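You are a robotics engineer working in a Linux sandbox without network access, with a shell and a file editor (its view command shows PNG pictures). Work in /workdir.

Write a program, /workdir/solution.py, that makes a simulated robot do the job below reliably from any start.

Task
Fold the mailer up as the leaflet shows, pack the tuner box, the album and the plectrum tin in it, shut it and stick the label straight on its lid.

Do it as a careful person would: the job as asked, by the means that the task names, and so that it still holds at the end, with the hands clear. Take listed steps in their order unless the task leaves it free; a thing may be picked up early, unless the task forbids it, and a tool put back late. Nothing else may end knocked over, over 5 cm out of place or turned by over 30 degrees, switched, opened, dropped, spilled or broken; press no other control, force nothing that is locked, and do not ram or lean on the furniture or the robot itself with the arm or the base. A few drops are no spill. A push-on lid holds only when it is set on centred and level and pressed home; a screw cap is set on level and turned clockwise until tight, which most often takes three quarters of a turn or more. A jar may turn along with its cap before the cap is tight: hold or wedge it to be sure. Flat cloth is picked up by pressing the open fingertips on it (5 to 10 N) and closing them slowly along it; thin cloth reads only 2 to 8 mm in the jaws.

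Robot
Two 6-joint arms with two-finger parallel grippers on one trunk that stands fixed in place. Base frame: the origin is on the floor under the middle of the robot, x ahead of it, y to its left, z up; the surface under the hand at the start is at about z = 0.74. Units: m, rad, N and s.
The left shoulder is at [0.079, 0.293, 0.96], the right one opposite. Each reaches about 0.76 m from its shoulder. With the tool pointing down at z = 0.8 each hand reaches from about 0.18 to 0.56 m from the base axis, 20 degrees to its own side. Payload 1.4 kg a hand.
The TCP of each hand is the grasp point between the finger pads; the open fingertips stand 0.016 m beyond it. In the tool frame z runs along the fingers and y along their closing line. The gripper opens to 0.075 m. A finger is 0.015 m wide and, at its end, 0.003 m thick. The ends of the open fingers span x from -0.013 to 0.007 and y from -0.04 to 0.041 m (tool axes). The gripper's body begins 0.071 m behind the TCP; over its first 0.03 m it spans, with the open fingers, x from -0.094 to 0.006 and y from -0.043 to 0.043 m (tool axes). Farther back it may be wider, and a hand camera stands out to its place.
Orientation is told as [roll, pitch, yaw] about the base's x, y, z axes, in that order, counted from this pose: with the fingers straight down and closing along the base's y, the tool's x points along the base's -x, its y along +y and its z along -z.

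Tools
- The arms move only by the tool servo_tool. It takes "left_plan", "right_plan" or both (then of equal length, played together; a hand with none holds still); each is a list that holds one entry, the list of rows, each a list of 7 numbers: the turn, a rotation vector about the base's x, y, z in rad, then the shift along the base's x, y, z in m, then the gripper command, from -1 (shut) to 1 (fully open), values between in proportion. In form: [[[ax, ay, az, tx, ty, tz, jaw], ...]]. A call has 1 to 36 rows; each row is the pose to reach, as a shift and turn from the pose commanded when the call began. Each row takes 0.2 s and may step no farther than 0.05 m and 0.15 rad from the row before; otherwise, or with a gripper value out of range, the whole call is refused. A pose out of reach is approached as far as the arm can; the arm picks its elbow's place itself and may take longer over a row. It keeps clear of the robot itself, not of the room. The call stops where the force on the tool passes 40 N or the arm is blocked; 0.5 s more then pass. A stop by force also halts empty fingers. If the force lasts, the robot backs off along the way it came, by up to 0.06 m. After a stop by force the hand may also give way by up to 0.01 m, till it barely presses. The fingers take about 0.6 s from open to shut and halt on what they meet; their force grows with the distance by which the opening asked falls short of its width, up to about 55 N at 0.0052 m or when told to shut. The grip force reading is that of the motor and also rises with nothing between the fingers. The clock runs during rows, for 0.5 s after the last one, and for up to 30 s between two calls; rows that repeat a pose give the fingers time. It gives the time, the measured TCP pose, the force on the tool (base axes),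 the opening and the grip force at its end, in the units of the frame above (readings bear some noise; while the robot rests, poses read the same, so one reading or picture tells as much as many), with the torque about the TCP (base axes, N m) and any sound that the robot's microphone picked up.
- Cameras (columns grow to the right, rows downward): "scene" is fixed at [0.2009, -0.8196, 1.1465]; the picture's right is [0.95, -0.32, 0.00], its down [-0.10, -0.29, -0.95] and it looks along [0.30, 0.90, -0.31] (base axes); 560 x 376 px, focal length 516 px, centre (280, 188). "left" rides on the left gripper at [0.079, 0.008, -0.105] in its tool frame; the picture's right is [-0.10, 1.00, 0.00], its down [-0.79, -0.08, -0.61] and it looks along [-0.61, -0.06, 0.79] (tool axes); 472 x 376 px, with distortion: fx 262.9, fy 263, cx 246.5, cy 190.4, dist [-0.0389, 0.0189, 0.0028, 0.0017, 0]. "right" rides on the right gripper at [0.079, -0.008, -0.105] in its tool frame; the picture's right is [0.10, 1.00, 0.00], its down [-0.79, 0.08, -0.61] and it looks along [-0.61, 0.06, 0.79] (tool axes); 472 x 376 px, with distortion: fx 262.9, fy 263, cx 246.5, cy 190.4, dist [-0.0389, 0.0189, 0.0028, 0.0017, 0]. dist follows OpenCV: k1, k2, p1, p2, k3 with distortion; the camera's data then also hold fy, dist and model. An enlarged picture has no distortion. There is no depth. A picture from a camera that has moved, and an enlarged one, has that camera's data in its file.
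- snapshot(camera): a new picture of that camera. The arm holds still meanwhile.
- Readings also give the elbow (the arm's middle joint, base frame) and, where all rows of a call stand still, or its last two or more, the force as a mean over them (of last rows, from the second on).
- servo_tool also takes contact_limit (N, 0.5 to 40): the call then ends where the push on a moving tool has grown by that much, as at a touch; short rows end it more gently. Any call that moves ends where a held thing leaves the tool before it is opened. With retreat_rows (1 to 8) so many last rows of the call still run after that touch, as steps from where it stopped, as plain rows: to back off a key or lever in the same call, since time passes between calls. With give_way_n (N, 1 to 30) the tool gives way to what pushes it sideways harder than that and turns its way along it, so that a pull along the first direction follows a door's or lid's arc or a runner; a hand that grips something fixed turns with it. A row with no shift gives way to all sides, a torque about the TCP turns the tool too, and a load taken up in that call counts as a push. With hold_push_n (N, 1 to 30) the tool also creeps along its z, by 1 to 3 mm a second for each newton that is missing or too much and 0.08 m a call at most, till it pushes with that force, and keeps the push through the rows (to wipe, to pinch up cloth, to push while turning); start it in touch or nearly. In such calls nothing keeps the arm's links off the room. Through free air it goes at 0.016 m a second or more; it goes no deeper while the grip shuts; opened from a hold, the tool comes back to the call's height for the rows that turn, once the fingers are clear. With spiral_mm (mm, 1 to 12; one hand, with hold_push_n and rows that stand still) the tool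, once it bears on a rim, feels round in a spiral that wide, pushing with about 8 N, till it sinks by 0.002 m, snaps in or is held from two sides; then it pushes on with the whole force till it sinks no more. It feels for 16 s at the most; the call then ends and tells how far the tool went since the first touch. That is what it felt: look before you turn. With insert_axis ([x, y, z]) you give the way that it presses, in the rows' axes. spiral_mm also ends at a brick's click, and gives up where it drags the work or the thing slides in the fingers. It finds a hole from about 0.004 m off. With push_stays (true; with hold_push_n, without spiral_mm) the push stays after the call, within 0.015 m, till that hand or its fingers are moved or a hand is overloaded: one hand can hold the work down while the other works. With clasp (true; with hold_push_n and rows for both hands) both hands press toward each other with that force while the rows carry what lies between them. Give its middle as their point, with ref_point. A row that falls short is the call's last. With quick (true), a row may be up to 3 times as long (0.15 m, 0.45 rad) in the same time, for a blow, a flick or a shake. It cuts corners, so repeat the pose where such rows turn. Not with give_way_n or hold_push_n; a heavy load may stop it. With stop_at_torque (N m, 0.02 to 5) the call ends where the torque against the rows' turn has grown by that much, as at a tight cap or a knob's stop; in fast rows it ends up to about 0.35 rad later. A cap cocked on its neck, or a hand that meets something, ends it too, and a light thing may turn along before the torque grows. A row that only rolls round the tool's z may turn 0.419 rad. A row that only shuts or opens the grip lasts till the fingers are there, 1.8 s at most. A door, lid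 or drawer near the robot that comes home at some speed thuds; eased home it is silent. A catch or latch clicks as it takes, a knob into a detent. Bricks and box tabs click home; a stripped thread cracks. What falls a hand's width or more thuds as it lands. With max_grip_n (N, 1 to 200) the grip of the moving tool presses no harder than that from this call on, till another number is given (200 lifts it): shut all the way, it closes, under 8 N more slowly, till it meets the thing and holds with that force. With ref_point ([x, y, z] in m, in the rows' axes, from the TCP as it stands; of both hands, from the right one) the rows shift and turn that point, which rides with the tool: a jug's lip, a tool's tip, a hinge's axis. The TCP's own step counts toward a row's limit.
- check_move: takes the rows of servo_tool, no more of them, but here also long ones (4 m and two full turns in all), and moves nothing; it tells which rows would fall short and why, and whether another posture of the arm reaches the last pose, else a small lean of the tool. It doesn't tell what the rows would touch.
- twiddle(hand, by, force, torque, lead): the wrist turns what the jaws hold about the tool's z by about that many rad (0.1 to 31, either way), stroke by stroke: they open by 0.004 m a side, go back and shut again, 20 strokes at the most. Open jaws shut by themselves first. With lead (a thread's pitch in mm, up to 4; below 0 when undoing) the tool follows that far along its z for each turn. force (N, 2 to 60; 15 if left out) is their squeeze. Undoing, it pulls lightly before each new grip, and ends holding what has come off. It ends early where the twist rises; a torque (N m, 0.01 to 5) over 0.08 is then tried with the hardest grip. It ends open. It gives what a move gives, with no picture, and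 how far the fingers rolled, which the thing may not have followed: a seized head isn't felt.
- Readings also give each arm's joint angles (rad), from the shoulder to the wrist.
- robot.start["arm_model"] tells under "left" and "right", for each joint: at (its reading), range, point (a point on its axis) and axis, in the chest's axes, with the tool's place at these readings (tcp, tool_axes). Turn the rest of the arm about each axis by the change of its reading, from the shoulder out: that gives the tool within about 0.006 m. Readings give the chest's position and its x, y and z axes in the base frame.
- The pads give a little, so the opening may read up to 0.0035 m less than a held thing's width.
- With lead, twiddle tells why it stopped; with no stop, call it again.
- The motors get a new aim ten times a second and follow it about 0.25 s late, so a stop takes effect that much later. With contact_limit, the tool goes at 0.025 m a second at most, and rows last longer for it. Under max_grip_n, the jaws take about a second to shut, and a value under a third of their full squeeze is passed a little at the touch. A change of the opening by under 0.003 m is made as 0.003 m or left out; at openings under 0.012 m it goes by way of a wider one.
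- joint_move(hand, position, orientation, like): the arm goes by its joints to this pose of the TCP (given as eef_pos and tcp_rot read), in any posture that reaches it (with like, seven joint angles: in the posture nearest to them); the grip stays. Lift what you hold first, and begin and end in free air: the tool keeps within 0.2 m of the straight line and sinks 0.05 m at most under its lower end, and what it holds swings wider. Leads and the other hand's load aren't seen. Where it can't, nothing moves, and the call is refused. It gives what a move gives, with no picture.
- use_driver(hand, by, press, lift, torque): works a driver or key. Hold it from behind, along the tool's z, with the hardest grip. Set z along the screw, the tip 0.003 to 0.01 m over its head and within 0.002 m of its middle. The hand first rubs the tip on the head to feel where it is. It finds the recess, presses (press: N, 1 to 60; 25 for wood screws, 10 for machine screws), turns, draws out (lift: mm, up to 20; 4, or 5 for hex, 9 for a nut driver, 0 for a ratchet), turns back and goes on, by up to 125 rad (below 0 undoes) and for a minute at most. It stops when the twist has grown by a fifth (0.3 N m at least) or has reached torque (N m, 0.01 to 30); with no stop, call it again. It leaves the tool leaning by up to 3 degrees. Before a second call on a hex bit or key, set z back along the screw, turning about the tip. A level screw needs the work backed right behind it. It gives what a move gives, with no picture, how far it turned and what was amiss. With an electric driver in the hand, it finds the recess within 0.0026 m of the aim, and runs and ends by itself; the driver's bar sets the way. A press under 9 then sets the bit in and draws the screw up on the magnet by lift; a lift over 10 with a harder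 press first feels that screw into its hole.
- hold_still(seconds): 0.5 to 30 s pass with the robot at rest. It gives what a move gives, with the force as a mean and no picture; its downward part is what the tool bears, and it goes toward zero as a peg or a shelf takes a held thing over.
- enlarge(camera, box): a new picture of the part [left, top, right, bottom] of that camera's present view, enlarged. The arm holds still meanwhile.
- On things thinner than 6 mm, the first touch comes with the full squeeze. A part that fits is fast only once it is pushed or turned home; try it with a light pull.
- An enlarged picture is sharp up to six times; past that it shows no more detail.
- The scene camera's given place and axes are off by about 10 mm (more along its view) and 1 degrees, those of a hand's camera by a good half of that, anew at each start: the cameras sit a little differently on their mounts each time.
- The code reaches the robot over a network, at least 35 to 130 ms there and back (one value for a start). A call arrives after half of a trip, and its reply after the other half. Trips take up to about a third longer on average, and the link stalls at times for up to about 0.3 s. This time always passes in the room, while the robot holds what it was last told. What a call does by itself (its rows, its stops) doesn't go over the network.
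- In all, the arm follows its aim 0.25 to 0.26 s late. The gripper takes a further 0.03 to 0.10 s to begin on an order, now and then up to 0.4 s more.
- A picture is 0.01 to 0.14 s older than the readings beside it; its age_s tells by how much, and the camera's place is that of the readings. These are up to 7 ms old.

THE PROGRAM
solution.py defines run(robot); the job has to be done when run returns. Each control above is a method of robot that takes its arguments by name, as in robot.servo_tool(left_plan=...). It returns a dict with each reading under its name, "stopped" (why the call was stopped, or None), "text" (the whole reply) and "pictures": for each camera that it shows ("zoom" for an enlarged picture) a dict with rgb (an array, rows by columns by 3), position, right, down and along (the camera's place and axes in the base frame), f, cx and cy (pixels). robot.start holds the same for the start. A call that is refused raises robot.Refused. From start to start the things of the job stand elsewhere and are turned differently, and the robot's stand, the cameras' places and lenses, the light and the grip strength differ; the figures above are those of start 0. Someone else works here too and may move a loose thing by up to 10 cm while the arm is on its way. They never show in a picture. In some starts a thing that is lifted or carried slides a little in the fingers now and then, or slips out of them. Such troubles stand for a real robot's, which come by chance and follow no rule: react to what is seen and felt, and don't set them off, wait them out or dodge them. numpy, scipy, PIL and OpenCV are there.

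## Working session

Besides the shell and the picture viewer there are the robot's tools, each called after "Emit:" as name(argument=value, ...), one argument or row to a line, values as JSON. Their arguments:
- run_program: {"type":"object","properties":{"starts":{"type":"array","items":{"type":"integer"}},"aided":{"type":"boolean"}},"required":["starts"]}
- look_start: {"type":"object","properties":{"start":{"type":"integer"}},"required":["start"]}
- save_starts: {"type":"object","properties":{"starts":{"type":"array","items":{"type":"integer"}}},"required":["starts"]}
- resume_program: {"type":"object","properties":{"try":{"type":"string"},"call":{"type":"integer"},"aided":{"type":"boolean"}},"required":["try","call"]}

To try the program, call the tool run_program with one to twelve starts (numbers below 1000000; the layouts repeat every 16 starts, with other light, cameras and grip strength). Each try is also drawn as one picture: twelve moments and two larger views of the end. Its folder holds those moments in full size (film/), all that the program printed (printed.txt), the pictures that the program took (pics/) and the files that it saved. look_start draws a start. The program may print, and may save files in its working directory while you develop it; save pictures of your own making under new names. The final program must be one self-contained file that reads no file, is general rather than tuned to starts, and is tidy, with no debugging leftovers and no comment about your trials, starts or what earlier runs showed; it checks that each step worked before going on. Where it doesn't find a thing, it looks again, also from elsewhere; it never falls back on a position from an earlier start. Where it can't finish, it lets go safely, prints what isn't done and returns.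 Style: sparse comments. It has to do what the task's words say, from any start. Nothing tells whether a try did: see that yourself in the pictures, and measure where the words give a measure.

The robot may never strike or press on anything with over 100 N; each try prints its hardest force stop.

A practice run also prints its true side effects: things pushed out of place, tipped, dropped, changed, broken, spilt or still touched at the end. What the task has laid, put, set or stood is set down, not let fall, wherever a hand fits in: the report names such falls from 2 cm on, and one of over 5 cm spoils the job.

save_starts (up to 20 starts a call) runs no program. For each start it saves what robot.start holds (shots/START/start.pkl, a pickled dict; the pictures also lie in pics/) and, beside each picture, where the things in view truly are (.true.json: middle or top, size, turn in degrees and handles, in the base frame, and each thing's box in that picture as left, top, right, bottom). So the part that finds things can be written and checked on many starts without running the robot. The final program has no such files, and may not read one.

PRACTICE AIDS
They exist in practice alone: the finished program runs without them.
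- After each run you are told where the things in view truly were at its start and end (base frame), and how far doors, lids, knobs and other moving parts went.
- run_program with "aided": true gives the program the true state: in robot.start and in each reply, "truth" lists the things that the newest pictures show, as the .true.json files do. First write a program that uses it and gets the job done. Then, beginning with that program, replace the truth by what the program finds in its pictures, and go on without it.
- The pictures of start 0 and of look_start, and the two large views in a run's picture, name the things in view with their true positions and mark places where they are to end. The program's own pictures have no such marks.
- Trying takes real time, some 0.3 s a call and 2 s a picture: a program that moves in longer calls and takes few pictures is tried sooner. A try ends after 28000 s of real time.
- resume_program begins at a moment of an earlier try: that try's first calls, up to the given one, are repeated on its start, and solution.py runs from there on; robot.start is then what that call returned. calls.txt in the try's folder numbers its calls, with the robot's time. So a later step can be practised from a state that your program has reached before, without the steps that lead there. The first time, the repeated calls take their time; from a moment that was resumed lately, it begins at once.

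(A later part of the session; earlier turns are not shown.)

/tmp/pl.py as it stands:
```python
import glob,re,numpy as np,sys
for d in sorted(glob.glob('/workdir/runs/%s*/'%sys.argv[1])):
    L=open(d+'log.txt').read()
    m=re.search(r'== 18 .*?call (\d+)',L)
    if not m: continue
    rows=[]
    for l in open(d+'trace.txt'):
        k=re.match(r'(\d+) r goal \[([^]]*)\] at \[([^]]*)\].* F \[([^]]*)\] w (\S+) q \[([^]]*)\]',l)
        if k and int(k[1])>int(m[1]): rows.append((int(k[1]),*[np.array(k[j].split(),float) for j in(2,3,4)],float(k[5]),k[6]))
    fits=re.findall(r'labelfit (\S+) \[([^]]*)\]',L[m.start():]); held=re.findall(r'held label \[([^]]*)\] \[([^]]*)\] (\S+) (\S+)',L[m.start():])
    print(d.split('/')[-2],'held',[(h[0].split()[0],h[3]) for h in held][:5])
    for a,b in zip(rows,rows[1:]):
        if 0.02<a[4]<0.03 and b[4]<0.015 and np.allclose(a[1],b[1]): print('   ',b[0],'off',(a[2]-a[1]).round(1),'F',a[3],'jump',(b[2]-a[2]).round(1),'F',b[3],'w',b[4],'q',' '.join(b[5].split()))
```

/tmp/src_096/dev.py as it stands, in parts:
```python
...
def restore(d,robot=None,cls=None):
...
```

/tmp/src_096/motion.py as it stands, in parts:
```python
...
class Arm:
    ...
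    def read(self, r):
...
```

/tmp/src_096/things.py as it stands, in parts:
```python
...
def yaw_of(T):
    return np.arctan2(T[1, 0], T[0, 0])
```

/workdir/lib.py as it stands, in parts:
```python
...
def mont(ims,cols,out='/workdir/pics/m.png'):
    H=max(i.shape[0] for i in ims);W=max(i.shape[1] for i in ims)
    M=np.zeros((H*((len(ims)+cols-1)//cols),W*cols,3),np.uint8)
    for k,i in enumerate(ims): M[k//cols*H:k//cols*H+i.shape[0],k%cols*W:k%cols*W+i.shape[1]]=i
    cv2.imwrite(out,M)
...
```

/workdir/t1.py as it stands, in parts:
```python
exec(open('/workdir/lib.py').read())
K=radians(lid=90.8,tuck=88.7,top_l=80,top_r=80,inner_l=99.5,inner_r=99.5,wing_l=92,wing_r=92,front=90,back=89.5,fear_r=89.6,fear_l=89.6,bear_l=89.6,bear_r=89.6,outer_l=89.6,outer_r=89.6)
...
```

```bash
cd /workdir; cat runs/096_start95/printed.txt | tail -12 | cut -c1-600; python3 - <<'E'
exec(open('/workdir/lib.py').read())
for st in ('s02','s03','s12'):
    b=restore(pickle.load(open(f'runs/096_start95/{st}.state','rb')))
    print(st,'edge',b.edge,{n:(i.T[:3,3].round(3),round(yaw_of(i.T)/D)) for n,i in b.items.items()})
for r in sorted(glob.glob('runs/09[056]_*/s03.state')):
    b=restore(pickle.load(open(r,'rb'))); b2=restore(pickle.load(open(r.replace('s03','s02'),'rb')))
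    print(r[5:16],int(r.split('start')[1].split('/')[0])%16,' '.join('%s(%.2f %.2f)>(%.2f %.2f)'%(n[:3],*b2.items[n].T[:2,3],*i.T[:2,3]) for n,i in sorted(b.items.items())))
E
grep -n "" runs/096_start95/trace.txt | sed -n '1,400p' | grep -E "^[0-9]+:(7[0-9]|8[0-9]|53[2-9]|54[0-9]|55[0-9]) " | cut -c1-190
```

```text
STOPPED at 12 pack the plectrum tin the way was blocked
s02 edge 0.13843283261904066 {'tuner box': (array([0.37, 0.21, 0.74]), 122), 'album': (array([0.56, 0.07, 0.74]), 148), 'plectrum tin': (array([0.25, 0.18, 0.74]), 99)}
s03 edge 0.13843283261904066 {'tuner box': (array([0.36, 0.39, 0.74]), 16), 'plectrum tin': (array([0.24, 0.18, 0.74]), 91), 'album': (array([0.5 , 0.39, 0.74]), 11)}
s12 edge 0.13843283261904066 {'plectrum tin': (array([0.24, 0.18, 0.74]), 91), 'tuner box': (array([ 0.35, -0.03,  0.74]), 88), 'album': (array([ 0.35, -0.03,  0.76]), 94)}
090_start48 0 alb(0.52 0.21)>(0.52 0.24) ple(0.26 0.24)>(0.27 0.46) tun(0.37 0.30)>(0.37 0.39)
090_start50 2 alb(0.43 0.34)>(0.44 0.39) ple(0.34 0.35)>(0.34 0.35) tun(0.57 0.36)>(0.57 0.36)
090_start51 3 alb(0.55 0.24)>(0.55 0.24) ple(0.23 0.31)>(0.23 0.31) tun(0.41 0.30)>(0.41 0.39)
090_start52 4 alb(0.63 0.31)>(0.63 0.31) ple(0.39 0.31)>(0.39 0.39) tun(0.52 0.28)>(0.50 0.39)
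090_start53 5 alb(0.52 0.14)>(0.45 0.49) ple(0.27 0.21)>(0.33 0.39) tun(0.45 0.25)>(0.45 0.39)
090_start55 7 alb(0.61 0.05)>(0.53 0.39) ple(0.30 0.19)>(0.29 0.31) tun(0.42 0.18)>(0.41 0.39)
090_start56 8 alb(0.58 0.24)>(0.58 0.24) ple(0.30 0.31)>(0.30 0.39) tun(0.43 0.27)>(0.49 0.39)
090_start57 9 alb(0.56 0.32)>(0.56 0.32) ple(0.63 0.24)>(0.63 0.24) tun(0.36 0.35)>(0.32 0.39)
090_start58 10 alb(0.55 0.40)>(0.55 0.40) ple(0.31 0.42)>(0.31 0.42) tun(0.44 0.37)>(0.44 0.37)
090_start59 11 alb(0.70 0.21)>(0.73 0.28) ple(0.37 0.26)>(0.36 0.39) tun(0.52 0.32)>(0.52 0.32)
090_start60 12 alb(0.51 0.22)>(0.50 0.39) ple(0.25 0.24)>(0.28 0.47) tun(0.37 0.25)>(0.36 0.39)
090_start61 13 alb(0.48 0.18)>(0.47 0.39) ple(0.22 0.16)>(0.40 0.47) tun(0.32 0.20)>(0.32 0.39)
095_start56 8 alb(0.58 0.24)>(0.58 0.24) ple(0.30 0.31)>(0.30 0.39) tun(0.43 0.27)>(0.43 0.39)
095_start59 11 alb(0.70 0.21)>(0.50 0.44) ple(0.37 0.25)>(0.37 0.39) tun(0.52 0.32)>(0.52 0.32)
095_start65 1 alb(0.54 0.29)>(0.54 0.29) ple(0.43 0.24)>(0.43 0.39) tun(0.28 0.19)>(0.30 0.39)
095_start66 2 alb(0.43 0.34)>(0.43 0.33) ple(0.34 0.35)>(0.34 0.35) tun(0.56 0.35)>(0.56 0.35)
095_start67 3 alb(0.55 0.25)>(0.53 0.39) ple(0.24 0.31)>(0.24 0.31) tun(0.41 0.30)>(0.42 0.39)
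095_start68 4 alb(0.27 0.58)>(0.27 0.58) ple(0.39 0.31)>(0.39 0.39) tun(0.52 0.28)>(0.50 0.39)
095_start69 5 alb(0.52 0.14)>(0.45 0.49) ple(0.27 0.20)>(0.30 0.39) tun(0.45 0.25)>(0.45 0.39)
095_start70 6 alb(0.62 0.13)>(0.46 0.50) ple(0.28 0.19)>(0.45 0.40) tun(0.38 0.20)>(0.32 0.39)
095_start71 7 alb(0.61 0.05)>(0.53 0.39) ple(0.30 0.19)>(0.31 0.39) tun(0.42 0.18)>(0.42 0.39)
095_start77 13 alb(0.48 0.19)>(0.48 0.39) ple(0.23 0.16)>(0.26 0.48) tun(0.32 0.21)>(0.32 0.39)
095_start78 14 alb(0.64 0.23)>(0.48 0.46) ple(0.35 0.28)>(0.35 0.39) tun(0.46 0.35)>(0.46 0.35)
095_start79 15 alb(0.55 0.07)>(0.47 0.50) ple(0.25 0.17)>(0.44 0.39) tun(0.37 0.21)>(0.30 0.39)
096_start70 6 alb(0.62 0.13)>(0.46 0.50) ple(0.28 0.19)>(0.44 0.39) tun(0.38 0.20)>(0.32 0.39)
096_start71 7 alb(0.61 0.05)>(0.54 0.39) ple(0.30 0.19)>(0.30 0.39) tun(0.42 0.18)>(0.42 0.39)
096_start79 15 alb(0.55 0.07)>(0.46 0.49) ple(0.25 0.17)>(0.43 0.39) tun(0.37 0.21)>(0.30 0.39)
096_start80 0 alb(0.52 0.21)>(0.50 0.39) ple(0.26 0.24)>(0.27 0.48) tun(0.37 0.30)>(0.33 0.39)
096_start84 4 alb(0.63 0.31)>(0.63 0.31) ple(0.39 0.31)>(0.39 0.39) tun(0.52 0.28)>(0.50 0.39)
096_start86 6 alb(0.62 0.13)>(0.54 0.39) ple(0.28 0.19)>(0.29 0.39) tun(0.38 0.21)>(0.43 0.39)
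096_start87 7 alb(0.61 0.05)>(0.53 0.39) ple(0.31 0.18)>(0.30 0.39) tun(0.42 0.18)>(0.42 0.39)
096_start89 9 alb(0.56 0.33)>(0.56 0.33) ple(0.63 0.24)>(0.49 0.41) tun(0.36 0.35)>(0.35 0.39)
096_start90 10 alb(0.56 0.40)>(0.56 0.40) ple(0.31 0.42)>(0.31 0.42) tun(0.44 0.37)>(0.44 0.37)
096_start91 11 alb(0.70 0.21)>(0.48 0.43) ple(0.37 0.25)>(0.37 0.39) tun(0.52 0.32)>(0.52 0.32)
096_start92 12 alb(0.51 0.23)>(0.50 0.39) ple(0.25 0.24)>(0.26 0.48) tun(0.37 0.25)>(0.33 0.39)
096_start95 15 alb(0.55 0.08)>(0.50 0.39) ple(0.25 0.18)>(0.24 0.18) tun(0.37 0.21)>(0.36 0.39)
40:70 l goal [-168.1  227.5   51.7] at [-170.9  229.6   49.1] cmd [-158.2  236.1   51.3] push [0. 0. 0.] F [-1.5  0.9 -0.4] w 0.0712 q [ 32.7   1.2 146.3  22.1  79.  -45.4] {'box': [-0.0, -0
41:71 l goal [-168.2  227.5   11.1] at [-168.   227.9    9.5] cmd [-157.3  237.3    8.9] push [0. 0. 0.] F [-1.7 -0.3  0.3] w 0.0712 q [ 33.7  13.2 145.6  14.1  79.7 -46.1] {'box': [-0.0, -0
42:72 l goal [-168.2  227.5   11.1] at [-167.6  228.     9.6] cmd [-162.9  238.2   14.8] push [0. 0. 0.] F [ 2.1  0.4 -1.4] w 0.0712 q [ 33.8  12.9 146.   13.5  79.8 -46.3] {'box': [-0.0, -0
43:73 l goal [-168.2  227.5   11.1] at [-167.   228.1   12.5] cmd [-175.2  239.4   16.3] push [0. 0. 0.] F [ 1.9 -0.6 -2. ] w 0.0712 q [ 33.7  12.1 146.   14.   79.8 -46.1] {'box': [-0.0, -0
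44:74 l goal [-168.2  227.5   11.1] at [-171.5  228.8    9.7] cmd [-186.7  241.5    5.6] push [0. 0. 0.] F [-0.5  0.9 -0.6] w 0.0712 q [ 33.7  12.8 146.1  14.2  79.8 -46. ] {'box': [-0.0, -0
45:75 l goal [-168.2  227.5   -1.9] at [-174.6  229.8    1.8] cmd [-178.3  240.3   -9.6] push [0. 0. 0.] F [-2.6 -0.6 15.4] w 0.071 q [ 33.8  14.6 146.7  12.4  80.  -45.7] {'box': [-0.0, -0.
46:76 l goal [-174.6  229.8    3.8] at [-170.8  229.2    5.9] cmd [-170.5  237.8   12.1] push [0. 0. 0.] F [ 0.2 -1.2 -1.2] w 0.0712 q [ 33.6  13.3 147.   12.1  79.9 -45.6] {'box': [-0.0, -0
47:77 l goal [-174.6  229.8    3.8] at [-170.   229.2    7. ] cmd [-170.5  237.8   12.1] push [0. 0. 0.] F [ 0.9  1.1 -0.3] w 0.0442 q [ 33.6  13.  146.9  12.2  79.9 -45.6] {'box': [-0.0, -0
48:78 l goal [-174.6  229.8   43.8] at [-168.5  229.1   45.9] cmd [-167.9  237.3   55.1] push [0. 0. 0.] F [ 0.4  0.4 -1.6] w 0.0395 q [ 33.5   3.7 144.6  22.9  79.8 -45.7] {'box': [-0.0, -0
49:80 r goal [ 146.2 -198.1  241.9] at [ 140.9 -197.4  234.6] cmd [ 144.6 -188.5  241.8] push [0. 0. 0.] F [ 0.   0.  -0.7] w 0.0749 q [-28.1  13.2  96.2  74.2  63.4  60.6] {'box': [-0.0, -0
50:81 l goal [-34.9 515.3  57. ] at [-38.6 513.2  55.1] cmd [-49.6 525.1  51.4] push [0. 0. 0.] F [-2.2 -1.2 -0.3] w 0.0 q [-12.6  39.2  90.4  38.5  88.8  -0.3] {'box': [-0.0, -0.0, -0.0, 0.
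51:81 l goal [-34.9 515.3  57. ] at [-38.6 513.2  55.1] cmd [-49.6 525.1  51.4] push [0. 0. 0.] F [-2.2 -1.2 -0.3] w 0.0 q [-12.6  39.2  90.4  38.5  88.8  -0.3] {'box': [-0.0, -0.0, -0.0, 0.
52:82 l goal [-34.9 515.3  87. ] at [-33.6 516.1  84.4] cmd [-43.2 529.7 106. ] push [0. 0. 0.] F [ 0.5  0.5 -1. ] w 0.0549 q [-12.6  37.2  86.6  43.6  88.8   0.2] {'box': [-0.0, -0.0, -0.0,
53:83 l goal [-190.7  213.6  177.7] at [-191.6  215.1  178.9] cmd [-204.5  216.7  185.1] push [0. 0. 0.] F [ 1.5 -0.7  1.1] w 0.0749 q [ 27.6  -0.4 117.1  69.1  85.4  36.4] {'box': [-0.0, -0
54:86 l goal [142.6 254.   51.9] at [142.1 252.2  50.5] cmd [149.2 275.8  45.4] push [0. 0. 0.] F [-4.8  0.5  0. ] w 0.0658 q [24.2 58.  57.9 45.2 87.4 -7.5] {'box': [-0.0, -0.0, -0.0, 0.0]}
55:87 l goal [142.6 254.   51.9] at [144.7 253.8  52. ] cmd [148.2 277.5  62.8] push [0. 0. 0.] F [ 2.   0.5 -0.6] w 0.0658 q [24.1 58.  57.6 45.  87.6 -7.9] {'box': [-0.0, -0.0, -0.0, 0.0]}
56:88 l goal [142.6 254.   51.9] at [140.6 255.4  46.1] cmd [146.  278.6  62.7] push [0. 0. 0.] F [ 4.5 -0.9 -0.5] w 0.0658 q [23.9 57.9 58.9 44.3 87.5 -8.1] {'box': [-0.0, -0.0, -0.0, 0.0]}
```

```bash
cd /workdir; grep -E "^(53[2-9]|54[0-9]|55[0-9]|56[0-2]|57[0-9]|58[0-8]) " runs/096_start95/trace.txt | sed -E 's/\{.*//; s/cmd \[[^]]*\] //; s/ +/ /g' | cut -c1-190; sed -n '536,560p' runs/096_start95/calls.txt | cut -c1-140
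```

```text
532 l goal [-117.7 166.9 51.8] at [-121.8 171.4 47.1] push [0. 0. 0.] F [0.4 0.2 1.2] w 0.0712 q [ 30.6 -0.1 148.2 24.6 76.8 -56.7] 
533 l goal [-117.7 166.9 51.8] at [-118.1 166.9 51.8] push [0. 0. 0.] F [ 0.2 -0.5 -1.8] w 0.0712 q [ 31.1 -1. 147.7 24.8 76.8 -56.4] 
535 l goal [-126.9 176.3 51.8] at [-129.2 177.2 51.5] push [0. 0. 0.] F [ 1.1 -1.5 -0.9] w 0.0712 q [ 29.9 -3.3 149.8 27.4 75.4 -66.2] 
536 l goal [-132.1 178.3 39.9] at [-132.1 178.3 39.9] push [0. 0. 0.] F [-0.1 1.2 0.7] w 0.0712 q [ 30. 0.2 150.1 25.4 75.3 -66.8] 
537 l goal [-132.1 178.2 39.8] at [-132.1 178.2 39.8] push [0. 0. 0.] F [0.1 0.3 1.6] w 0.0712 q [ 30. 0.2 150.1 25.3 75.3 -66.7] 
538 l goal [-132.1 178.2 41.8] at [-128.8 176.5 46.9] push [0. 0. 0.] F [ 0. -0.3 -1.5] w 0.0712 q [ 30. -1.6 149.6 26.6 75.2 -67. ] 
539 l goal [-132.1 178.2 41.8] at [-128.8 176.6 48.3] push [0. 0. 0.] F [ 0.5 -0.3 -1.1] w 0.0 q [ 30. -1.7 149.3 27.2 75.3 -67. ] 
540 l goal [-126.9 176.3 51.8] at [-124.9 174.7 57.1] push [0. 0. 0.] F [ 0. -0.1 -1.2] w 0.0749 q [ 30. -4.3 149.1 28.1 75.5 -65.9] 
541 l goal [-154.1 170.9 177.7] at [-154.6 171.5 176. ] push [0. 0. 0.] F [-1.5 0.9 -1. ] w 0.0749 q [ 27.4 -3.9 121.2 69.6 87. 31.4] 
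544 l goal [-129.1 179.6 51.8] at [-137.1 182.3 50.1] push [0. 0. 0.] F [-0.8 -0.6 1. ] w 0.071 q [ 23.9 1. 146.7 32.3 69.3 -67. ] 
545 l goal [-129.1 179.6 51.8] at [-123.6 177.2 53.6] push [0. 0. 0.] F [-0.1 -0.6 -1.6] w 0.071 q [ 23.4 0.5 146. 31.1 68.9 -69.6] 
546 l goal [-129.1 179.6 51.8] at [-130.9 179.5 50.9] push [0. 0. 0.] F [-0.7 -0.6 -0.6] w 0.071 q [ 23.5 0.8 146.6 31.4 68.8 -68.6] 
548 l goal [-126.9 175.8 51.8] at [-128.4 176.9 50.9] push [0. 0. 0.] F [-1.2 0.9 0.3] w 0.071 q [ 24.1 1.6 145.8 31.1 69.2 -66.1] 
549 l goal [-127.1 175.9 11.2] at [-133.2 179.3 9.6] push [0. 0. 0.] F [0.9 0.5 1.3] w 0.071 q [ 24.7 11.9 148.2 20.6 69.9 -66.8] 
550 l goal [-127.1 175.9 11.2] at [-124.4 174.2 13. ] push [0. 0. 0.] F [ 1. 0. -0.7] w 0.071 q [ 25.3 11.3 147.4 20.2 70.1 -67. ] 
551 l goal [-127.1 175.9 11.2] at [-122.5 173.8 13.2] push [0. 0. 0.] F [-0.3 0.3 0.7] w 0.071 q [ 25.2 11.3 147.3 19.9 70.3 -66.6] 
552 l goal [-127.1 175.9 11.2] at [-130.1 177.5 10.6] push [0. 0. 0.] F [ 0.7 -0.9 1.2] w 0.071 q [ 25.1 11.9 147.7 20.6 70.2 -66.5] 
553 l goal [-127.1 175.9 -1.8] at [-134.2 179.1 6.1] push [0. 0. 0.] F [-3.4 1.1 21.2] w 0.0702 q [ 25.3 12.7 148.5 19.4 70.3 -66. ] 
554 l goal [-134.2 179.1 8.1] at [-127. 175.3 14.3] push [0. 0. 0.] F [ 1.3 0.2 -1.3] w 0.071 q [ 25.3 9.8 148.8 19.3 70.2 -65.8] 
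555 l goal [-134.2 179.1 8.1] at [-127.4 175. 16.1] push [0. 0. 0.] F [ 0.5 -0.4 -0.7] w 0.0 q [ 25.3 9.3 148.8 19.8 70.1 -66. ] 
556 l goal [-126.9 175.8 51.8] at [-122. 173.2 57.4] push [0. 0. 0.] F [-0.1 -0.4 -0.7] w 0.0749 q [ 24.2 -0.2 145.6 30.9 69.1 -65.7] 
557 l goal [-154.5 170.4 177.7] at [-154.9 170.5 181.8] push [0. 0. 0.] F [-1.4 0.8 -0.2] w 0.0749 q [ 27.6 -5.6 121. 70.1 87. 31.8] 
560 l goal [-156.3 177.4 58.9] at [-156.3 177.4 58.9] push [0. 0. 0.] F [ 0. -0.9 1.2] w 0.071 q [ 10.8 12.5 139.8 44.3 78.5 70.5] 
561 l goal [-156.1 176. 54.4] at [-156.1 176. 54.4] push [0. 0. 0.] F [ 0.8 -0.2 1. ] w 0.071 q [ 9.8 13.1 141. 42.5 77.4 72.8] 
562 l goal [-155.5 175.7 55.7] at [-155.5 175.7 55.7] push [0. 0. 0.] F [-0.8 0.2 0.5] w 0.071 q [ 9.8 12.8 140.9 42.7 77.2 72.3] 
572 l goal [-151.8 178.4 51.7] at [-158.8 176.4 55.2] push [0. 0. 0.] F [ 0.3 -0.5 0.6] w 0.071 q [ 10.1 13.1 140.9 42.9 77.5 71. ] 
573 l goal [-151.8 178.4 51.7] at [-150.5 178.2 51.9] push [0. 0. 0.] F [ 0.1 -1.2 0.9] w 0.071 q [ 9. 13.2 141. 41.4 77.7 73.2] 
575 l goal [-151.3 175.8 51.7] at [-149.4 176.1 54.2] push [0. 0. 0.] F [ 1.7 0.6 -0.6] w 0.071 q [ 9.2 12.1 141.5 41.1 77.3 73.6] 
576 l goal [-153.4 173.9 52.5] at [-153.4 173.9 52.5] push [0. 0. 0.] F [0.2 0.3 1.5] w 0.071 q [ 9.8 12.7 141.7 40.9 76.9 73.9] 
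577 l goal [-153.4 173.9 52.1] at [-153.4 173.9 52.1] push [0. 0. 0.] F [-0.1 1.2 1.5] w 0.071 q [ 9.8 12.7 141.7 40.8 76.9 73.9] 
578 l goal [-153.4 173.9 54.1] at [-146.8 172.6 59.2] push [0. 0. 0.] F [ 0.1 -0.1 -1.2] w 0.071 q [ 9.9 11.1 140.8 42. 77. 74.1] 
579 l goal [-153.4 173.9 54.1] at [-147.9 173.1 60.5] push [0. 0. 0.] F [-0.1 0.4 -1.2] w 0.0 q [ 9.8 10.9 140.7 42.6 77. 74.1] 
580 l goal [-151.3 175.8 51.7] at [-149.5 173.5 56.8] push [0. 0. 0.] F [-1.6 -0.2 -1.2] w 0.0746 q [ 9.7 12.8 140.2 42.8 77. 74.2] 
581 l goal [-179.9 162.9 177.4] at [-175.4 160.3 185.1] push [0. 0. 0.] F [-0.2 1.3 -1. ] w 0.0746 q [ 39.2 -2.7 118.4 73.7 90.8 25.5] 
584 l goal [-149.7 178.3 51.9] at [-152.9 180.7 56.2] push [0. 0. 0.] F [-0.5 -0. 1.2] w 0.0707 q [ 23. 9.4 138.6 44.4 65.8 -71.3] 
585 l goal [-149.7 178.3 51.9] at [-153.5 179.5 52.4] push [0. 0. 0.] F [ 2.5 -0.7 0.1] w 0.0707 q [ 22.9 8.9 140.2 42.4 65.2 -72.8] 
586 l goal [-149.7 178.3 51.9] at [-148. 177. 51.9] push [0. 0. 0.] F [ 2. -0.9 -1. ] w 0.0707 q [ 22.8 8.1 140.6 40.7 65.1 -72.4] 
588 l goal [-175.5 143.3 62.9] at [-175.5 143.3 62.9] push [0. 0. 0.] F [-1.2 1.3 0. ] w 0.0707 q [ 34. 30.2 119.1 57. 78. 11.3] 
536 1192.7 s servo_tool
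537 1193.6 s servo_tool
538 1194.5 s servo_tool
539 1199.3 s servo_tool
540 1201.2 s servo_tool
541 1205.8 s servo_tool
542 1206.0 s snapshot
543 1206.2 s snapshot
544 1211.9 s servo_tool
545 1212.8 s servo_tool
546 1213.8 s servo_tool
547 1214.0 s snapshot
548 1215.1 s servo_tool
549 1217.5 s servo_tool
550 1218.4 s servo_tool
551 1219.2 s servo_tool
552 1220.3 s servo_tool
553 1222.0 s servo_tool
554 1222.8 s servo_tool
555 1227.5 s servo_tool
556 1230.0 s servo_tool
557 1235.0 s servo_tool
558 1235.1 s snapshot
559 1235.2 s snapshot
560 1239.4 s servo_tool
```

```bash
cd /workdir; grep -n "" runs/096_start91/log.txt | cut -c1-260 | tail -22; cat src/things.py | sed -n 120,200p
```

```text
82:  look 630 3 share 0.73 moved [-2. -2.] -0.4 err [ 2.9 -0.6] -0.3 lid 1/0.9(0.8) tuck 84/82.4(0.8) top_l 88/93.2(0.6) inner_l 91/86.1(0.0) top_r 88/93.5(0.9)
83:== 15 crease the tuck flap | call 630 t 1336 | (0.351 0.008 -6) tuner [ -1 -45  12] 89/0 album [ -6 -40  29] -90/0 plect [-7 46 11] 88/0
84:    sight 634 r 0.54 [-2.2 -2.1 -1.3]
85:    sight 643 l 0.85 [ 3.2  6.5 -2.6]
86:  look 655 3 share 0.72 moved [-3. -4.] 1.1 err [ 2.  -0.9] 0.1 lid -1/-1.4(0.7) top_l 88/92.9(0.8) inner_l 91/86.5(0.2) wing_l 93/92.4(0.8) top_r 88/93.1(0.9)
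87:== 16 fold the left wing | call 655 t 1413 | (0.347 0.009 -7) tuner [ -2 -46  12] -90/0 album [ -6 -40  29] -90/0 plect [-8 45 11] 88/0
88:    plan wing_plan r 0 [ 1  1  0  0  0  0  0  0  1  2  6 13 12  0]
89:  look 680 3 share 0.73 moved [-0.  1.] 0.3 err [ 2.2 -0.5] 0.2 lid -1/-1.3(0.7) top_l 88/92.7(0.8) inner_l 91/86.7(0.2) top_r 88/92.9(0.9) wing_r 93/94.0(0.8)
90:== 17 fold the right wing | call 680 t 1492 | (0.344 0.010 -6) tuner [ -2 -46  12] -90/0 album [ -6 -40  29] -90/0 plect [-7 45 11] 88/0
91:  look 720 3 share 0.72 moved [-1. -5.] 0.3 err [1.  0.7] 0.1 lid 85/None(0.5) tuck 89/None(0.6) top_l 88/92.6(0.8) inner_l 91/86.7(0.2) top_r 88/92.8(0.9) inner_r 91/86.5(0.2)
92:     proud -4.32
93:  look 730 3 share 0.71 moved [-2.  2.] -0.1 err [0.9 1.4] 0.0 lid 84/None(0.4) tuck 89/None(0.6) top_l 88/92.6(0.8) inner_l 91/86.7(0.0) top_r 88/92.8(0.9) inner_r 91/86.5(0.2)
94:  look 733 3 share 0.64 moved [ 1. -2.] 0.0 err [ 1.6 -1.2] 0.0 top_l 88/92.6(0.8) inner_l 91/86.7(0.2) top_r 88/92.8(0.9) inner_r 91/86.5(0.1)
95:== 18 shut the lid | call 733 t 1589 | (0.345 0.010 -6) tuner [ -3 -47  12] -90/0 album [ -7 -40  29] -90/0 plect [-8 45 11] 88/0
96:     label 1.7563905
97:     labelfit 0.94 [-1.7 -0.1 62.   0.7]
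98:     labelfit 0.91 [-5.7  1.1  0.9 -2. ]
99:    held label [-1.4  1.5 -0.4] [0.7 0.1 0.5] 0.22 0.85
100:    held label [ 7.6  2.8 -0.9] [0.7 1.2 0.3] 0.39 0.56
101:    held label [16.7  1.3 -1.3] [1.1 2.9 0.6] 0.51 0.5
102:  !! call 792 left hand out of reach, approached as far as the arm can: row 1 (row 1: joint 4 at its end (1 is at the shoulder); short by 0.02 m and 0.017 rad)
103:  !! call 794 stopped: stopped in row 2 (right hand): the arm was blocked (arm near the robot's body); the commanded pose is now the measured one
    for yaw in yaws:
        R, score = rv(Z * yaw * D), 0
        for votes, (a, b), offset, weight in layers:
            shape = np.zeros((2 * n + 1,) * 2, np.float32)
            corners = (rectangle(a, b, 1) + [offset, 0]) @ R[:2, :2].T
            cv2.fillPoly(shape, [cells(corners + GRID[n, n])], 1, shift=4)
            score = score + cv2.filter2D(votes.astype(np.float32), -1, shape * weight / shape.sum(), borderType=cv2.BORDER_CONSTANT)
        k = np.unravel_index(score.argmax(), score.shape)
        best = max(best, (score[k], pose(R, [*GRID[k], TABLE])), key=lambda b: b[0])
    return best


def merged(views, images, height):
    """The mean of several images on one plane, the nearer cameras counting more."""
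    total, weight = 0, 1e-3
    for v, image in zip(views, images):
        flat, seen = from_above(v, image, height)
        w = seen * (0.3 / np.linalg.norm(GRID - v.T[:2, 3], axis=-1).clip(0.2)) ** 2
        total, weight = total + w * flat, weight + w
    return total / weight


def find_item(views, name, where, level=0.0):
    """An item within the cells `where`; None if the pictures don't show it."""
    a, b, h = ITEMS[name]
    tones = [colour(v, name) for v in views]
    votes = merged(views, tones, level + 0.7 * h) * where
    score, T = match([(votes, (a, b), 0, 2.2), (votes, (a + 0.03, b + 0.03), 0, -2.2)], range(0, 180, 15))
    T[2, 3] += level
    edges = np.vstack([np.c_[rectangle(a, b), np.full(len(rectangle(a, b)), z)] for z in (0, h)])
    x, share = fit_rim(views, [100 * cv2.GaussianBlur(t, (0, 0), 1) for t in tones], lambda x: app(on_table(T, x), edges), (0.01, 0.01, 0.4))
    DEV('item', name, score, share)
    return Block(on_table(T, x), ITEMS[name]) if score > 0.55 else None


def fit_label(views, T):
    """The label's pose near T, and the share of its rim that shows."""
    rim = np.c_[rectangle(*LABEL), np.zeros(len(rectangle(*LABEL)))]
    x, share = fit_rim(views, [v.im[..., 2] for v in views], lambda x: app(shift(on_table(T, x), x[3] * Z), rim), (0.01, 0.01, 0.2, 0.002))
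    DEV('labelfit', share, (x*1000).round(1))
    return shift(on_table(T, x), x[3] * Z), share


def find_label(views):
    """The label's pose on the feeder, x leading away from its free end; None if the pictures don't show it."""
    tones = [paper(v) for v in views]
    white = merged(views, tones, FEEDER[2]) * (GRID[..., 0] > 0.33)
    dark = merged(views, [((v.im[..., 0] < 1.25 * v.im[..., 2] + 6) & (t == 0)).astype(np.float32) for v, t in zip(views, tones)], FEEDER[2])
    score, T = match([(white, LABEL, 0, 1), (dark, FEEDER[:2], 0.026, 2), (dark, LABEL, 0, -1)], range(-60, 61, 6))
    DEV('label', score)
    return fit_label(views, shift(T, FEEDER[2] * Z))[0] if score > 1.1 else None


def bare_table(views):
    """The cells in which some camera sees the table or the card on it."""
    bare = np.zeros(GRID.shape[:2], bool)
    for v in views:
        card, table = card_mask(v)
        ratio = v.im[..., 2] / (v.im[..., 1] + 1)
        flat, seen = from_above(v, ratio * table, 0.0)
        near = seen & (flat > 0) & (np.abs(GRID[..., 0] - 0.45) < 0.15) & (np.abs(GRID[..., 1]) < 0.4)
        if near.any():
            flat, _ = from_above(v, (card | table & (ratio < np.median(flat[near]) + 0.06)).astype(np.float32), 0.0)
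            bare |= seen & (flat > 0.5)
    return cv2.medianBlur(bare.astype(np.uint8), 5) > 0


def covered(outlines, margin=0.0):
    """The cells within a margin of these convex outlines."""
    mask = np.ones(GRID.shape[:2], np.uint8)
    for P in outlines:
        cv2.fillConvexPoly(mask, cv2.convexHull(cells(P)), 0, shift=4)
    return cv2.distanceTransform(mask, cv2.DIST_L2, 5) * CELL <= margin


def flat_outlines(M):
    return [app(M, P) for P in OUTLINES]


def yaw_of(T):
    return np.arctan2(T[1, 0], T[0, 0])
```

```bash
cd /workdir; python3 - <<'E'
exec(open('/workdir/lib.py').read())
fs=[f for f in sorted(glob.glob('runs/096_start91/shot*.pkl')) if int(f[-8:-4])>745]
ims=[]
for f in fs:
    s=pickle.load(open(f,'rb')); im=s['pic']['rgb'][:,:,::-1].copy(); im=cv2.resize(im,(472,376)); cv2.putText(im,str(s['n']),(5,18),0,0.6,(0,0,255),2); ims.append(im)
    print(s['n'],s['kw'],[(t['centre'],t.get('tilt')) for t in s['truth'] if t['name']=='label'])
mont(ims[-6:],3)
E
grep -E "^(7[5-9][0-9]|80[0-9]) " runs/096_start91/trace.txt | sed -E 's/\{.*//; s/ +/ /g' | cut -c1-190 | tail -42; python3 /tmp/pl.py 096 | cut -c1-200
```

```text
752 {'camera': 'left', 'box': [119, 29, 439, 284]} [([0.359, -0.01, 0.903], 54)]
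753 {'camera': 'scene', 'box': [235, 136, 478, 298]} [([0.359, -0.01, 0.903], 54)]
758 {'camera': 'left', 'box': [117, 32, 435, 285]} [([0.365, -0.011, 0.877], 54)]
759 {'camera': 'scene', 'box': [235, 136, 478, 298]} [([0.365, -0.011, 0.877], 54)]
764 {'camera': 'left', 'box': [117, 32, 436, 286]} [([0.369, -0.012, 0.885], 54)]
765 {'camera': 'scene', 'box': [235, 136, 478, 299]} [([0.369, -0.011, 0.885], 54)]
763 r goal [ 1.7 -22.7 183.7] at [ 1. -23. 181.1] cmd [ -7.7 -22.4 160.3] push [0. 0. 0.] F [-0.2 0.1 0.6] w 0.0002 q [ 64.5 21.6 103.2 36.5 133.5 -28. ] 
766 r goal [ 2.7 -21.1 192.9] at [ 4.5 -20.6 190.6] cmd [ -0.2 -22.4 192.5] push [0. 0. 0.] F [ 0.5 -1.5 0.2] w 0.0002 q [ 64.7 21.5 102.1 36.7 135.3 -28.3] 
767 r goal [ 2.7 -21.1 192.9] at [ 2.6 -20.6 191.6] cmd [ -2. -22. 202.] push [0. 0. 0.] F [ 0.5 -0.9 -1.9] w 0.0002 q [ 65.1 21.5 102. 37.4 135.5 -28.8] 
768 r goal [ 2.7 -21.1 192.9] at [ 2.4 -21.7 192.5] cmd [ -6.3 -31. 193.7] push [0. 0. 0.] F [1.3 2.2 0.3] w 0.0002 q [ 65.1 21.2 102.2 37.3 135.6 -28.5] 
769 r goal [ 2.7 -21.1 167.9] at [ 2.5 -22.1 167.3] cmd [ -4.3 -24. 143.8] push [0. 0. 0.] F [-0. 0.2 0.8] w 0.0002 q [ 65. 23.4 105.2 32.3 135.8 -27.7] 
770 r goal [-36.1 -21.1 138.2] at [-36.3 -22.4 133.7] cmd [-41.7 -28.2 118.7] push [0. 0. 0.] F [0.3 0.7 2.4] w 0.0002 q [ 70.6 25.7 109.6 31.3 136.9 -19.9] 
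771 r goal [-36.1 -21.1 138.2] at [-35.9 -22.7 133.2] cmd [-39.9 -20.5 144.3] push [0. 0. 0.] F [ 0.7 -0.2 -1.8] w 0.0002 q [ 70.6 25.9 109.6 31.3 137. -19.7] 
772 r goal [-43.8 -21.1 122.8] at [-43.6 -23.7 120.6] cmd [-49.2 -28.2 103.4] push [0. 0. 0.] F [0.1 0.8 0.9] w 0.0002 q [ 71.7 27.2 110.9 29.9 137.4 -17.9] 
773 r goal [-43.8 -21.1 122.8] at [-44. -23.5 120.3] cmd [-44.9 -10.5 130. ] push [0. 0. 0.] F [-0.4 -0.6 -0.6] w 0.0002 q [ 71.8 27.1 111.1 29.7 137.3 -18.3] 
774 r goal [-47.7 -21.1 105.8] at [-46.8 -24.1 104.1] cmd [-53.4 -29. 86.2] push [0. 0. 0.] F [ 1.1 -0.5 1.4] w 0.0002 q [ 72.3 29.4 112. 27.3 137.6 -17.2] 
775 r goal [-47.7 -21.1 105.8] at [-47.6 -22.4 103.2] cmd [-55. -7.5 105.5] push [0. 0. 0.] F [ 0.1 0.8 -0.5] w 0.0002 q [ 72.3 29.3 112.1 26.8 137.2 -17. ] 
776 r goal [-48.5 -21.1 97.5] at [-50. -20.6 94.3] cmd [-50.8 -16.5 80.5] push [0. 0. 0.] F [-1. -3.3 0.4] w 0.0002 q [ 72. 30.2 111.7 26.8 135.1 -16.8] 
777 r goal [-48.5 -21.1 97.5] at [-47.6 -21.5 94.5] cmd [-47.4 -10.5 99.3] push [0. 0. 0.] F [-1. 0.5 -1.9] w 0.0002 q [ 71.6 30.2 111.5 26.9 134.8 -17.8] 
779 l goal [ 12. -15. 90.5] at [ 12.6 -14.8 88.1] cmd [ 3.3 -4.5 73. ] push [0. 0. 0.] F [ 0.5 0.7 -0.3] w 0.0 q [ 35.9 50.7 66.5 63.1 59.9 -23.2] 
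780 l goal [ 12. -15. 74.5] at [ 15.6 -15.3 73.8] cmd [ 13.4 -10.5 64.6] push [0. 0. 0.] F [-1.1 0.8 -0.1] w 0.0 q [ 35.9 52.8 65.9 62.1 60.2 -24.1] 
781 l goal [ 12. -15. 74.5] at [ 13.3 -13.3 72.8] cmd [ 3.8 -5.9 67.1] push [0. 0. 0.] F [-3.5 2.1 0.2] w 0.0 q [ 36. 52.9 66. 62.6 60.5 -24.2] 
782 l goal [ 12. -15. 74.5] at [ 10.7 -13.5 74.1] cmd [ 0. -12.7 71.8] push [0. 0. 0.] F [-4.5 2.3 0.7] w 0.0 q [ 36.1 52.9 65.9 63.3 60.2 -24.2] 
783 l goal [ 12. -15. 74.5] at [ 11.7 -15.9 76.4] cmd [ 1.3 -13.4 72.7] push [0. 0. 0.] F [-3.6 0.8 0. ] w 0.0 q [ 36.3 53. 65.1 63.6 60.2 -24.2] 
784 l goal [ 12. -15. 61.5] at [ 10.8 -16.2 64.9] cmd [ -1.1 -10. 47.1] push [0. 0. 0.] F [0.2 1.1 3.4] w 0.0 q [ 36.3 53.7 66.6 61.4 59.9 -24.4] 
785 l goal [ 10.8 -16.2 64.9] at [ 12. -16.4 66.1] cmd [ 6.3 7.4 30.4] push [ 0. 0. -10.] F [ 1.9 -0.8 9.5] w 0.0 q [ 36.3 53.4 66.8 61.1 60. -24.5] 
786 r goal [-48.5 -21.1 97.5] at [-46.5 -18.9 96.9] cmd [-48.5 -9.8 99.3] push [0. 0. 0.] F [-0.5 0. -1.5] w 0.0162 q [ 71.5 30. 111.3 26.8 134.7 -18.2] 
787 r goal [-108.5 -21.1 117.5] at [-107.3 -23. 116.5] cmd [-112.7 -20.7 127.2] push [0. 0. 0.] F [-0.1 -0.2 -1.8] w 0.0162 q [ 81. 27.9 108.9 41.5 136.3 -4. ] 
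788 l goal [ 10.8 -16.2 64.9] at [ 10.7 -15.6 64.1] cmd [ 4.8 -8.8 66.7] push [0. 0. 0.] F [1.7 0.1 3.5] w 0.0 q [ 36.1 53.7 66.9 61.1 59.8 -24.2] 
789 l goal [ 12. -15. 90.5] at [ 9.9 -14.7 87.4] cmd [ 8.4 -10. 111.3] push [0. 0. 0.] F [-0.4 -0.6 -2. ] w 0.0 q [ 35.9 51.2 66.2 64. 59.2 -24.2] 
790 l goal [-79.9 216.1 380.6] at [-41.9 113.4 268.2] cmd [-97.6 229.7 376.5] push [0. 0. 0.] F [-0.9 0.2 -1.4] w 0.0 q [ 28.2 7.4 86.4 78. 68. -55.9] 
791 l goal [-41.9 113.4 268.2] at [ 14. 4.4 164.8] cmd [-48.7 120.4 269.8] push [0. 0. 0.] F [-2.9 1. -1.2] w 0.03 q [ 29.7 50. 55. 82.5 47.3 -37.2] 
792 l goal [ 14.3 3.3 169.5] at [ 14.3 3.3 169.5] cmd [-45.7 121.1 276.7] push [0. 0. 0.] F [-3.4 0. -0.8] w 0.03 q [ 29.8 49.8 54.1 83.1 47.3 -36.9] 
793 r goal [-108.5 -21.1 117.5] at [-107.4 -22.1 116.7] cmd [-112.7 -20.7 127.2] push [0. 0. 0.] F [ 0.7 0.4 -0.7] w 0.0162 q [ 81.1 28. 108.8 41.4 136.3 -4. ] 
794 r goal [-107.5 -22. 117.6] at [-107.5 -22. 117.6] cmd [-111.6 -27. 111.6] push [0. 0. 0.] F [-0.4 -0.3 0.3] w 0.0362 q [ 81.1 27.9 108.7 41.7 136.4 -3.7] 
795 r goal [-136.5 -21.4 165.1] at [-135.8 -15.2 167.5] cmd [-144.9 -24.1 172.6] push [0. 0. 0.] F [ 0.2 -0.9 -0.9] w 0.0362 q [ 85.7 23.7 101.9 55.1 136.5 2.6] 
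796 l goal [-79.9 216.1 380.6] at [-47.3 146.1 324.5] cmd [-97.6 229.7 376.5] push [0. 0. 0.] F [-0.9 0.9 -0.7] w 0.03 q [ 23.3 -5. 87.3 79.6 67.6 -67.1] 
797 l goal [-47.3 146.1 324.5] at [ -7. 72.2 272.2] cmd [-54.5 152.4 324.5] push [0. 0. 0.] F [-2.1 0.8 -1.2] w 0.05 q [ 24.7 16.5 77.9 75.8 53. -52.4] 
798 l goal [-53.8 164.1 379.6] at [ 41.2 66.8 352.5] cmd [ -9.7 155.4 394.1] push [0. 0. 0.] F [-2.7 -0.1 -1.8] w 0.05 q [ 22.8 22. 53.4 83.6 51.6 -55.4] 
799 r goal [-136.5 -21.4 165.1] at [-136.1 -19.2 168.3] cmd [-144.9 -24.1 172.6] push [0. 0. 0.] F [ 0.1 0.6 -0.4] w 0.0362 q [ 85.7 23.7 101.9 56.4 136.5 3.1] 
800 r goal [-136.1 -19.2 168.3] at [-135.7 -18.3 166.8] cmd [-140.1 -24.5 163.8] push [0. 0. 0.] F [-0.9 1.8 0.1] w 0.0562 q [ 85.7 23.7 102.2 55.7 136.5 2.9] 
801 r goal [-165.2 -19.2 215.8] at [-164.5 -15.2 208.4] cmd [-175.3 -25.9 222.9] push [0. 0. 0.] F [ 0.5 -0.1 -0.8] w 0.0562 q [ 90.4 23.2 93.3 69.6 136.6 9.1] 
803 l goal [-79.9 216.1 380.6] at [-81.5 211.1 378. ] cmd [-97.6 229.7 376.5] push [0. 0. 0.] F [-0.9 0.3 -2.3] w 0.05 q [ 18. -24. 92.4 81.8 75.8 -84.7] 
804 l goal [-81.5 211.1 378. ] at [-74.5 202. 376.1] cmd [-88.9 216.5 376.7] push [0. 0. 0.] F [-0. -0.6 -0.6] w 0.07 q [ 18.6 -22.7 92.4 80.1 74.3 -82.6] 
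805 l goal [-98.3 224.7 431.7] at [-37.6 201.3 471.2] cmd [-53.9 219.4 463.2] push [0. 0. 0.] F [-1.4 -0.9 -2.1] w 0.07 q [ 15.5 -16.9 72.2 80.6 71.6 -84.9] 
806 r goal [-165.2 -19.2 215.8] at [-164.7 -17.6 209.3] cmd [-175.3 -25.9 222.9] push [0. 0. 0.] F [-0.4 0.4 0.2] w 0.0562 q [ 90.5 23.3 93.1 70.6 136.6 9.5] 
807 r goal [-164.7 -17.6 209.3] at [-163.9 -15. 200.1] cmd [-168.3 -23.8 206. ] push [0. 0. 0.] F [-0.5 0.1 1. ] w 0.075 q [ 90.5 25. 93.4 69.4 137.1 9. ] 
808 r goal [-194. -17.5 256.6] at [-193.1 2.9 232.4] cmd [-206.1 -12.2 242.2] push [0. 0. 0.] F [ 0.4 -3.3 -1.3] w 0.075 q [ 94.8 26.8 82.8 78.8 137.1 14.3] 
096_start70 held [('2.2', '0.91'), ('1.7', '0.92'), ('1.3', '0.91')]
096_start79 held [('1.7', '0.8'), ('0.8', '0.86'), ('0.6', '0.85')]
096_start84 held [('-1.8', '0.72'), ('-1.3', '0.73'), ('-2.', '0.73')]
096_start86 held [('4.2', '0.9'), ('4.', '0.85'), ('4.', '0.86')]
096_start87 held [('-3.', '0.91'), ('-2.7', '0.79'), ('-2.8', '0.82')]
096_start89 held [('2.9', '0.91'), ('2.9', '0.93'), ('3.6', '0.92')]
096_start90 held [('27.8', '0.05'), ('-8.4', '0.78'), ('-9.4', '0.89'), ('-9.', '0.86')]
096_start91 held [('-1.4', '0.85'), ('7.6', '0.56'), ('16.7', '0.5')]
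096_start92 held [('-1.3', '0.88'), ('-2.5', '0.88'), ('-1.6', '0.92')]
```

View /workdir/pics/m.png

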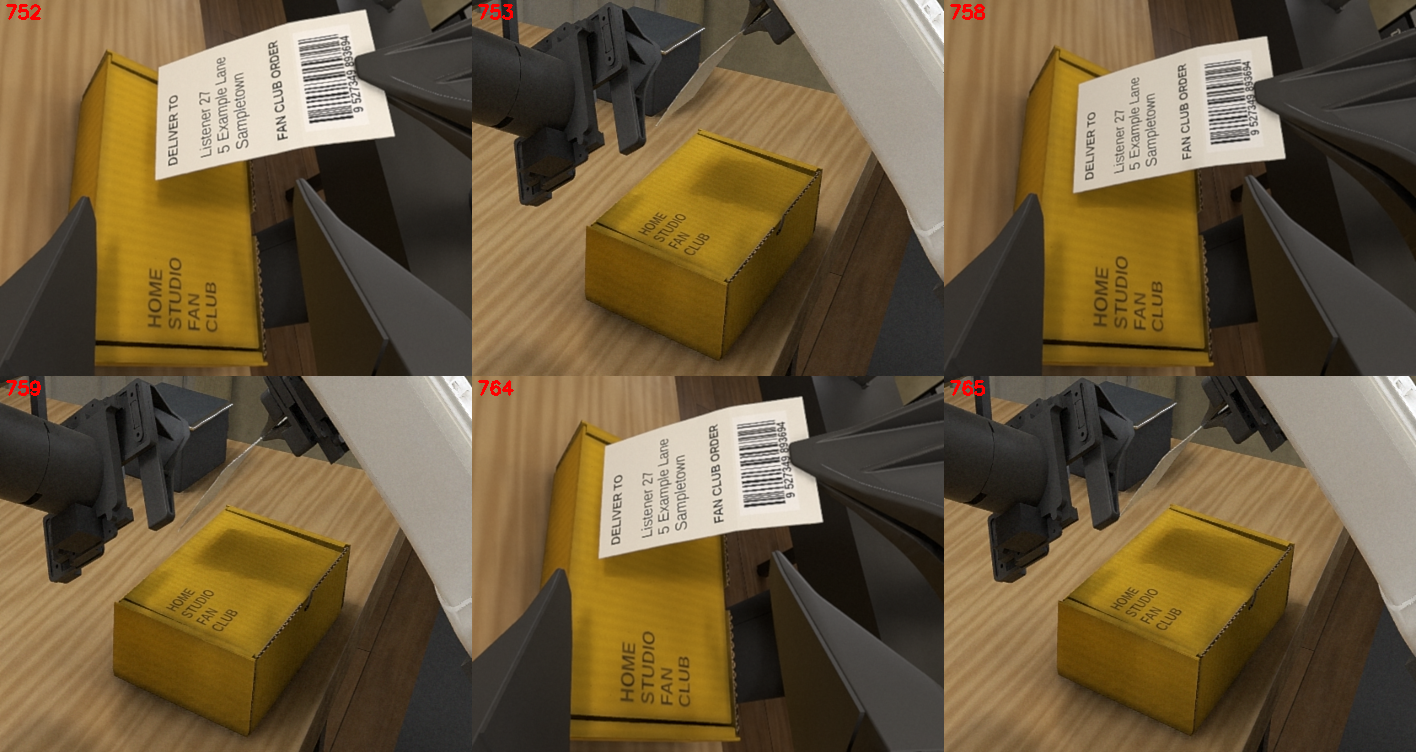

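```bash
cd /workdir; ls runs/096_start91 | grep -v shot; tail -25 runs/096_start91/calls.txt 2>/dev/null| cut -c1-200; cat runs/096_start91/printed.txt 2>/dev/null | tail -5; sed -n 60,119p src/things.py; grep -n "def fit_rim" -A45 src/*.py | cut -d- -f3- | head -70
```

```text
log.txt
pics
printed.txt
s01.state
s02.state
s03.state
s04.state
s05.state
s06.state
s07.state
s08.state
s09.state
s10.state
s11.state
s12.state
s13.state
s14.state
s15.state
s16.state
s17.state
s18.state
solution.py
trace.txt
class Block:
    """A box-shaped thing; T is the middle of its underside."""

    def __init__(self, T, size):
        self.T, self.size = T, np.array(size)

    def corners(self):
        a, b, h = self.size / [2, 2, 1]
        return app(self.T, slab(-a, a, -b, b, 0) + slab(-a, a, -b, b, h))

    def points(self):
        return surface(self.corners(), 0.015)


ITEMS = {"tuner box": (0.07, 0.048, 0.018), "album": (0.085, 0.04, 0.016), "plectrum tin": (0.06, 0.045, 0.016)}
FEEDER = (0.118, 0.12, 0.075)
CELL = 0.003
GRID = np.stack(np.meshgrid(np.arange(0.1, 0.9, CELL), np.arange(-0.66, 0.66, CELL), indexing="ij"), -1)


def colour(view, name):
    """1 where a picture has this item's colour, or the white of its print and of glare on it."""
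    r, g, b = np.moveaxis(np.log(view.im + 4), 2, 0)
    table = card_mask(view)[1]
    red = r - g - np.clip(np.median(np.r_[(r - g)[table], 0.22]), 0.12, 0.3)
    blue = b - g - np.clip(np.median(np.r_[(b - g)[table], -0.45]), -0.55, -0.36)
    hues = {"tuner box": (red + 0.5 * blue < -0.15) & (blue + 0.5 * red < 0.24) & (red < -0.2),
            "album": (blue > 0.47) & (red < -0.12) & (blue + 0.5 * red > 0.27),
            "plectrum tin": (red + 0.6 * blue > 0.2) & (blue > -0.15 - 0.15 * red)}
    own = hues.pop(name) & (view.blocked == 0) & (view.im.min(2) < 215)
    scale = view.f[0] / max(view.T[2, 3] - TABLE, 0.2)
    size = max(3, int(0.008 * scale)) | 1
    pale = (blue > 0.2) & ~np.any(list(hues.values()), 0) & (view.blocked == 0)
    _, blobs = cv2.connectedComponents((own | pale).astype(np.uint8), connectivity=4)
    area, tinted = np.bincount(blobs.ravel()), np.bincount(blobs.ravel(), own.ravel())
    whole = (tinted > 0.4 * area) | (tinted > 0.03 * area) & (area < 0.006 * scale ** 2)
    return cv2.morphologyEx((own | whole[blobs]).astype(np.float32), cv2.MORPH_CLOSE, np.ones((size, size)))


def paper(view):
    r, g, b = np.moveaxis(view.im, 2, 0)
    size = max(3, int(0.008 * view.f[0] / max(view.T[2, 3] - TABLE, 0.2))) | 1
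    white = (b > 0.68 * g) & (b > 0.62 * r) & (b > 0.55 * np.percentile(g, 90))
    return cv2.morphologyEx(white.astype(np.float32), cv2.MORPH_CLOSE, np.ones((size, size)))


def from_above(view, image, height):
    """An image laid out on the plane at that height over the table, and which cells the camera sees."""
    Q = app(inv(view.T), np.dstack([GRID, np.full(GRID.shape[:2], TABLE + height)]))
    px = view.project(Q)
    return view.sample(image, px), view.free(px) & (Q[..., 2] > 0.05) & (np.linalg.norm(Q[..., :2], axis=-1) < 1.3 * Q[..., 2])


def cells(P):
    return np.round((P[:, :2] - GRID[0, 0])[:, ::-1] / CELL * 16).astype(np.int32)


def match(layers, yaws):
    """The best place and turn for rectangles (size, offset, weight) laid on maps, and its score."""
    n, best = int(0.13 / CELL), (-np.inf, None)
src/things.py:18:def fit_rim(views, tones, model, sigma, reaches=(20, 12, 7, 4, 3)):
    """The x for which the points model(x) fill what is bright in each view's tone, and the share of rim found."""
    sigma = np.array(sigma, float)
    x = np.zeros(len(sigma))
    for reach in reaches:
        found, count = [], 10
        for v, tone in zip(views, tones):
            i, px, normal = hull_points(v, model(x))
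            seen, ok = find_steps(v, px, normal, reach, tone)
            found.append((v, i[ok], seen[ok], normal[ok]))
            count += len(i)

        def res(x):
            P = model(x)
            return np.concatenate([np.sum((v.project(app(inv(v.T), P[i])) - seen) * n, 1) for v, i, seen, n in found] + [2 * x / sigma])
        r = least_squares(res, x, loss="cauchy", f_scale=max(reach / 4, 1), x_scale=sigma, max_nfev=15)
        x = r.x
    return x, np.sum(np.abs(r.fun[:-len(x)]) < 1.3) / count


def rectangle(a, b, step=0.003):
    return panel_rim(np.array([(-a, -b), (a, -b), (a, b), (-a, b)]) / 2, step)


def panel_rim(outline, step):
    return np.array([a + (b - a) * t for a, b in zip(outline, np.roll(outline, -1, 0))
                     for t in np.linspace(0, 1, int(np.linalg.norm(b - a) / step) + 1, endpoint=False)])


def bent(s, slopes):
    """Reach and drop at lengths s beyond the fingers, for the slopes of the label's three thirds."""
    knots = np.maximum(np.arange(4) * LABEL[0] / 3 - NIP, 0)
    return np.array([np.interp(s, knots, np.r_[0, np.cumsum(f(slopes) * np.diff(knots))]) for f in (np.cos, np.sin)])


def hanging(sag):
    """The held label's rim in the frame of its root: x along it, z out of its face."""
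    P = rectangle(*LABEL) + [LABEL[0] / 2 - NIP, 0]
    reach, drop = bent(P[:, 0], [0, 0.8 * sag, sag])
    return np.c_[reach + np.minimum(P[:, 0], 0), P[:, 1], -drop][(P[:, 0] > 0) | (np.abs(P[:, 1]) > 0.02)]


class Block:
    """A box-shaped thing; T is the middle of its underside."""

    def __init__(self, T, size):
```

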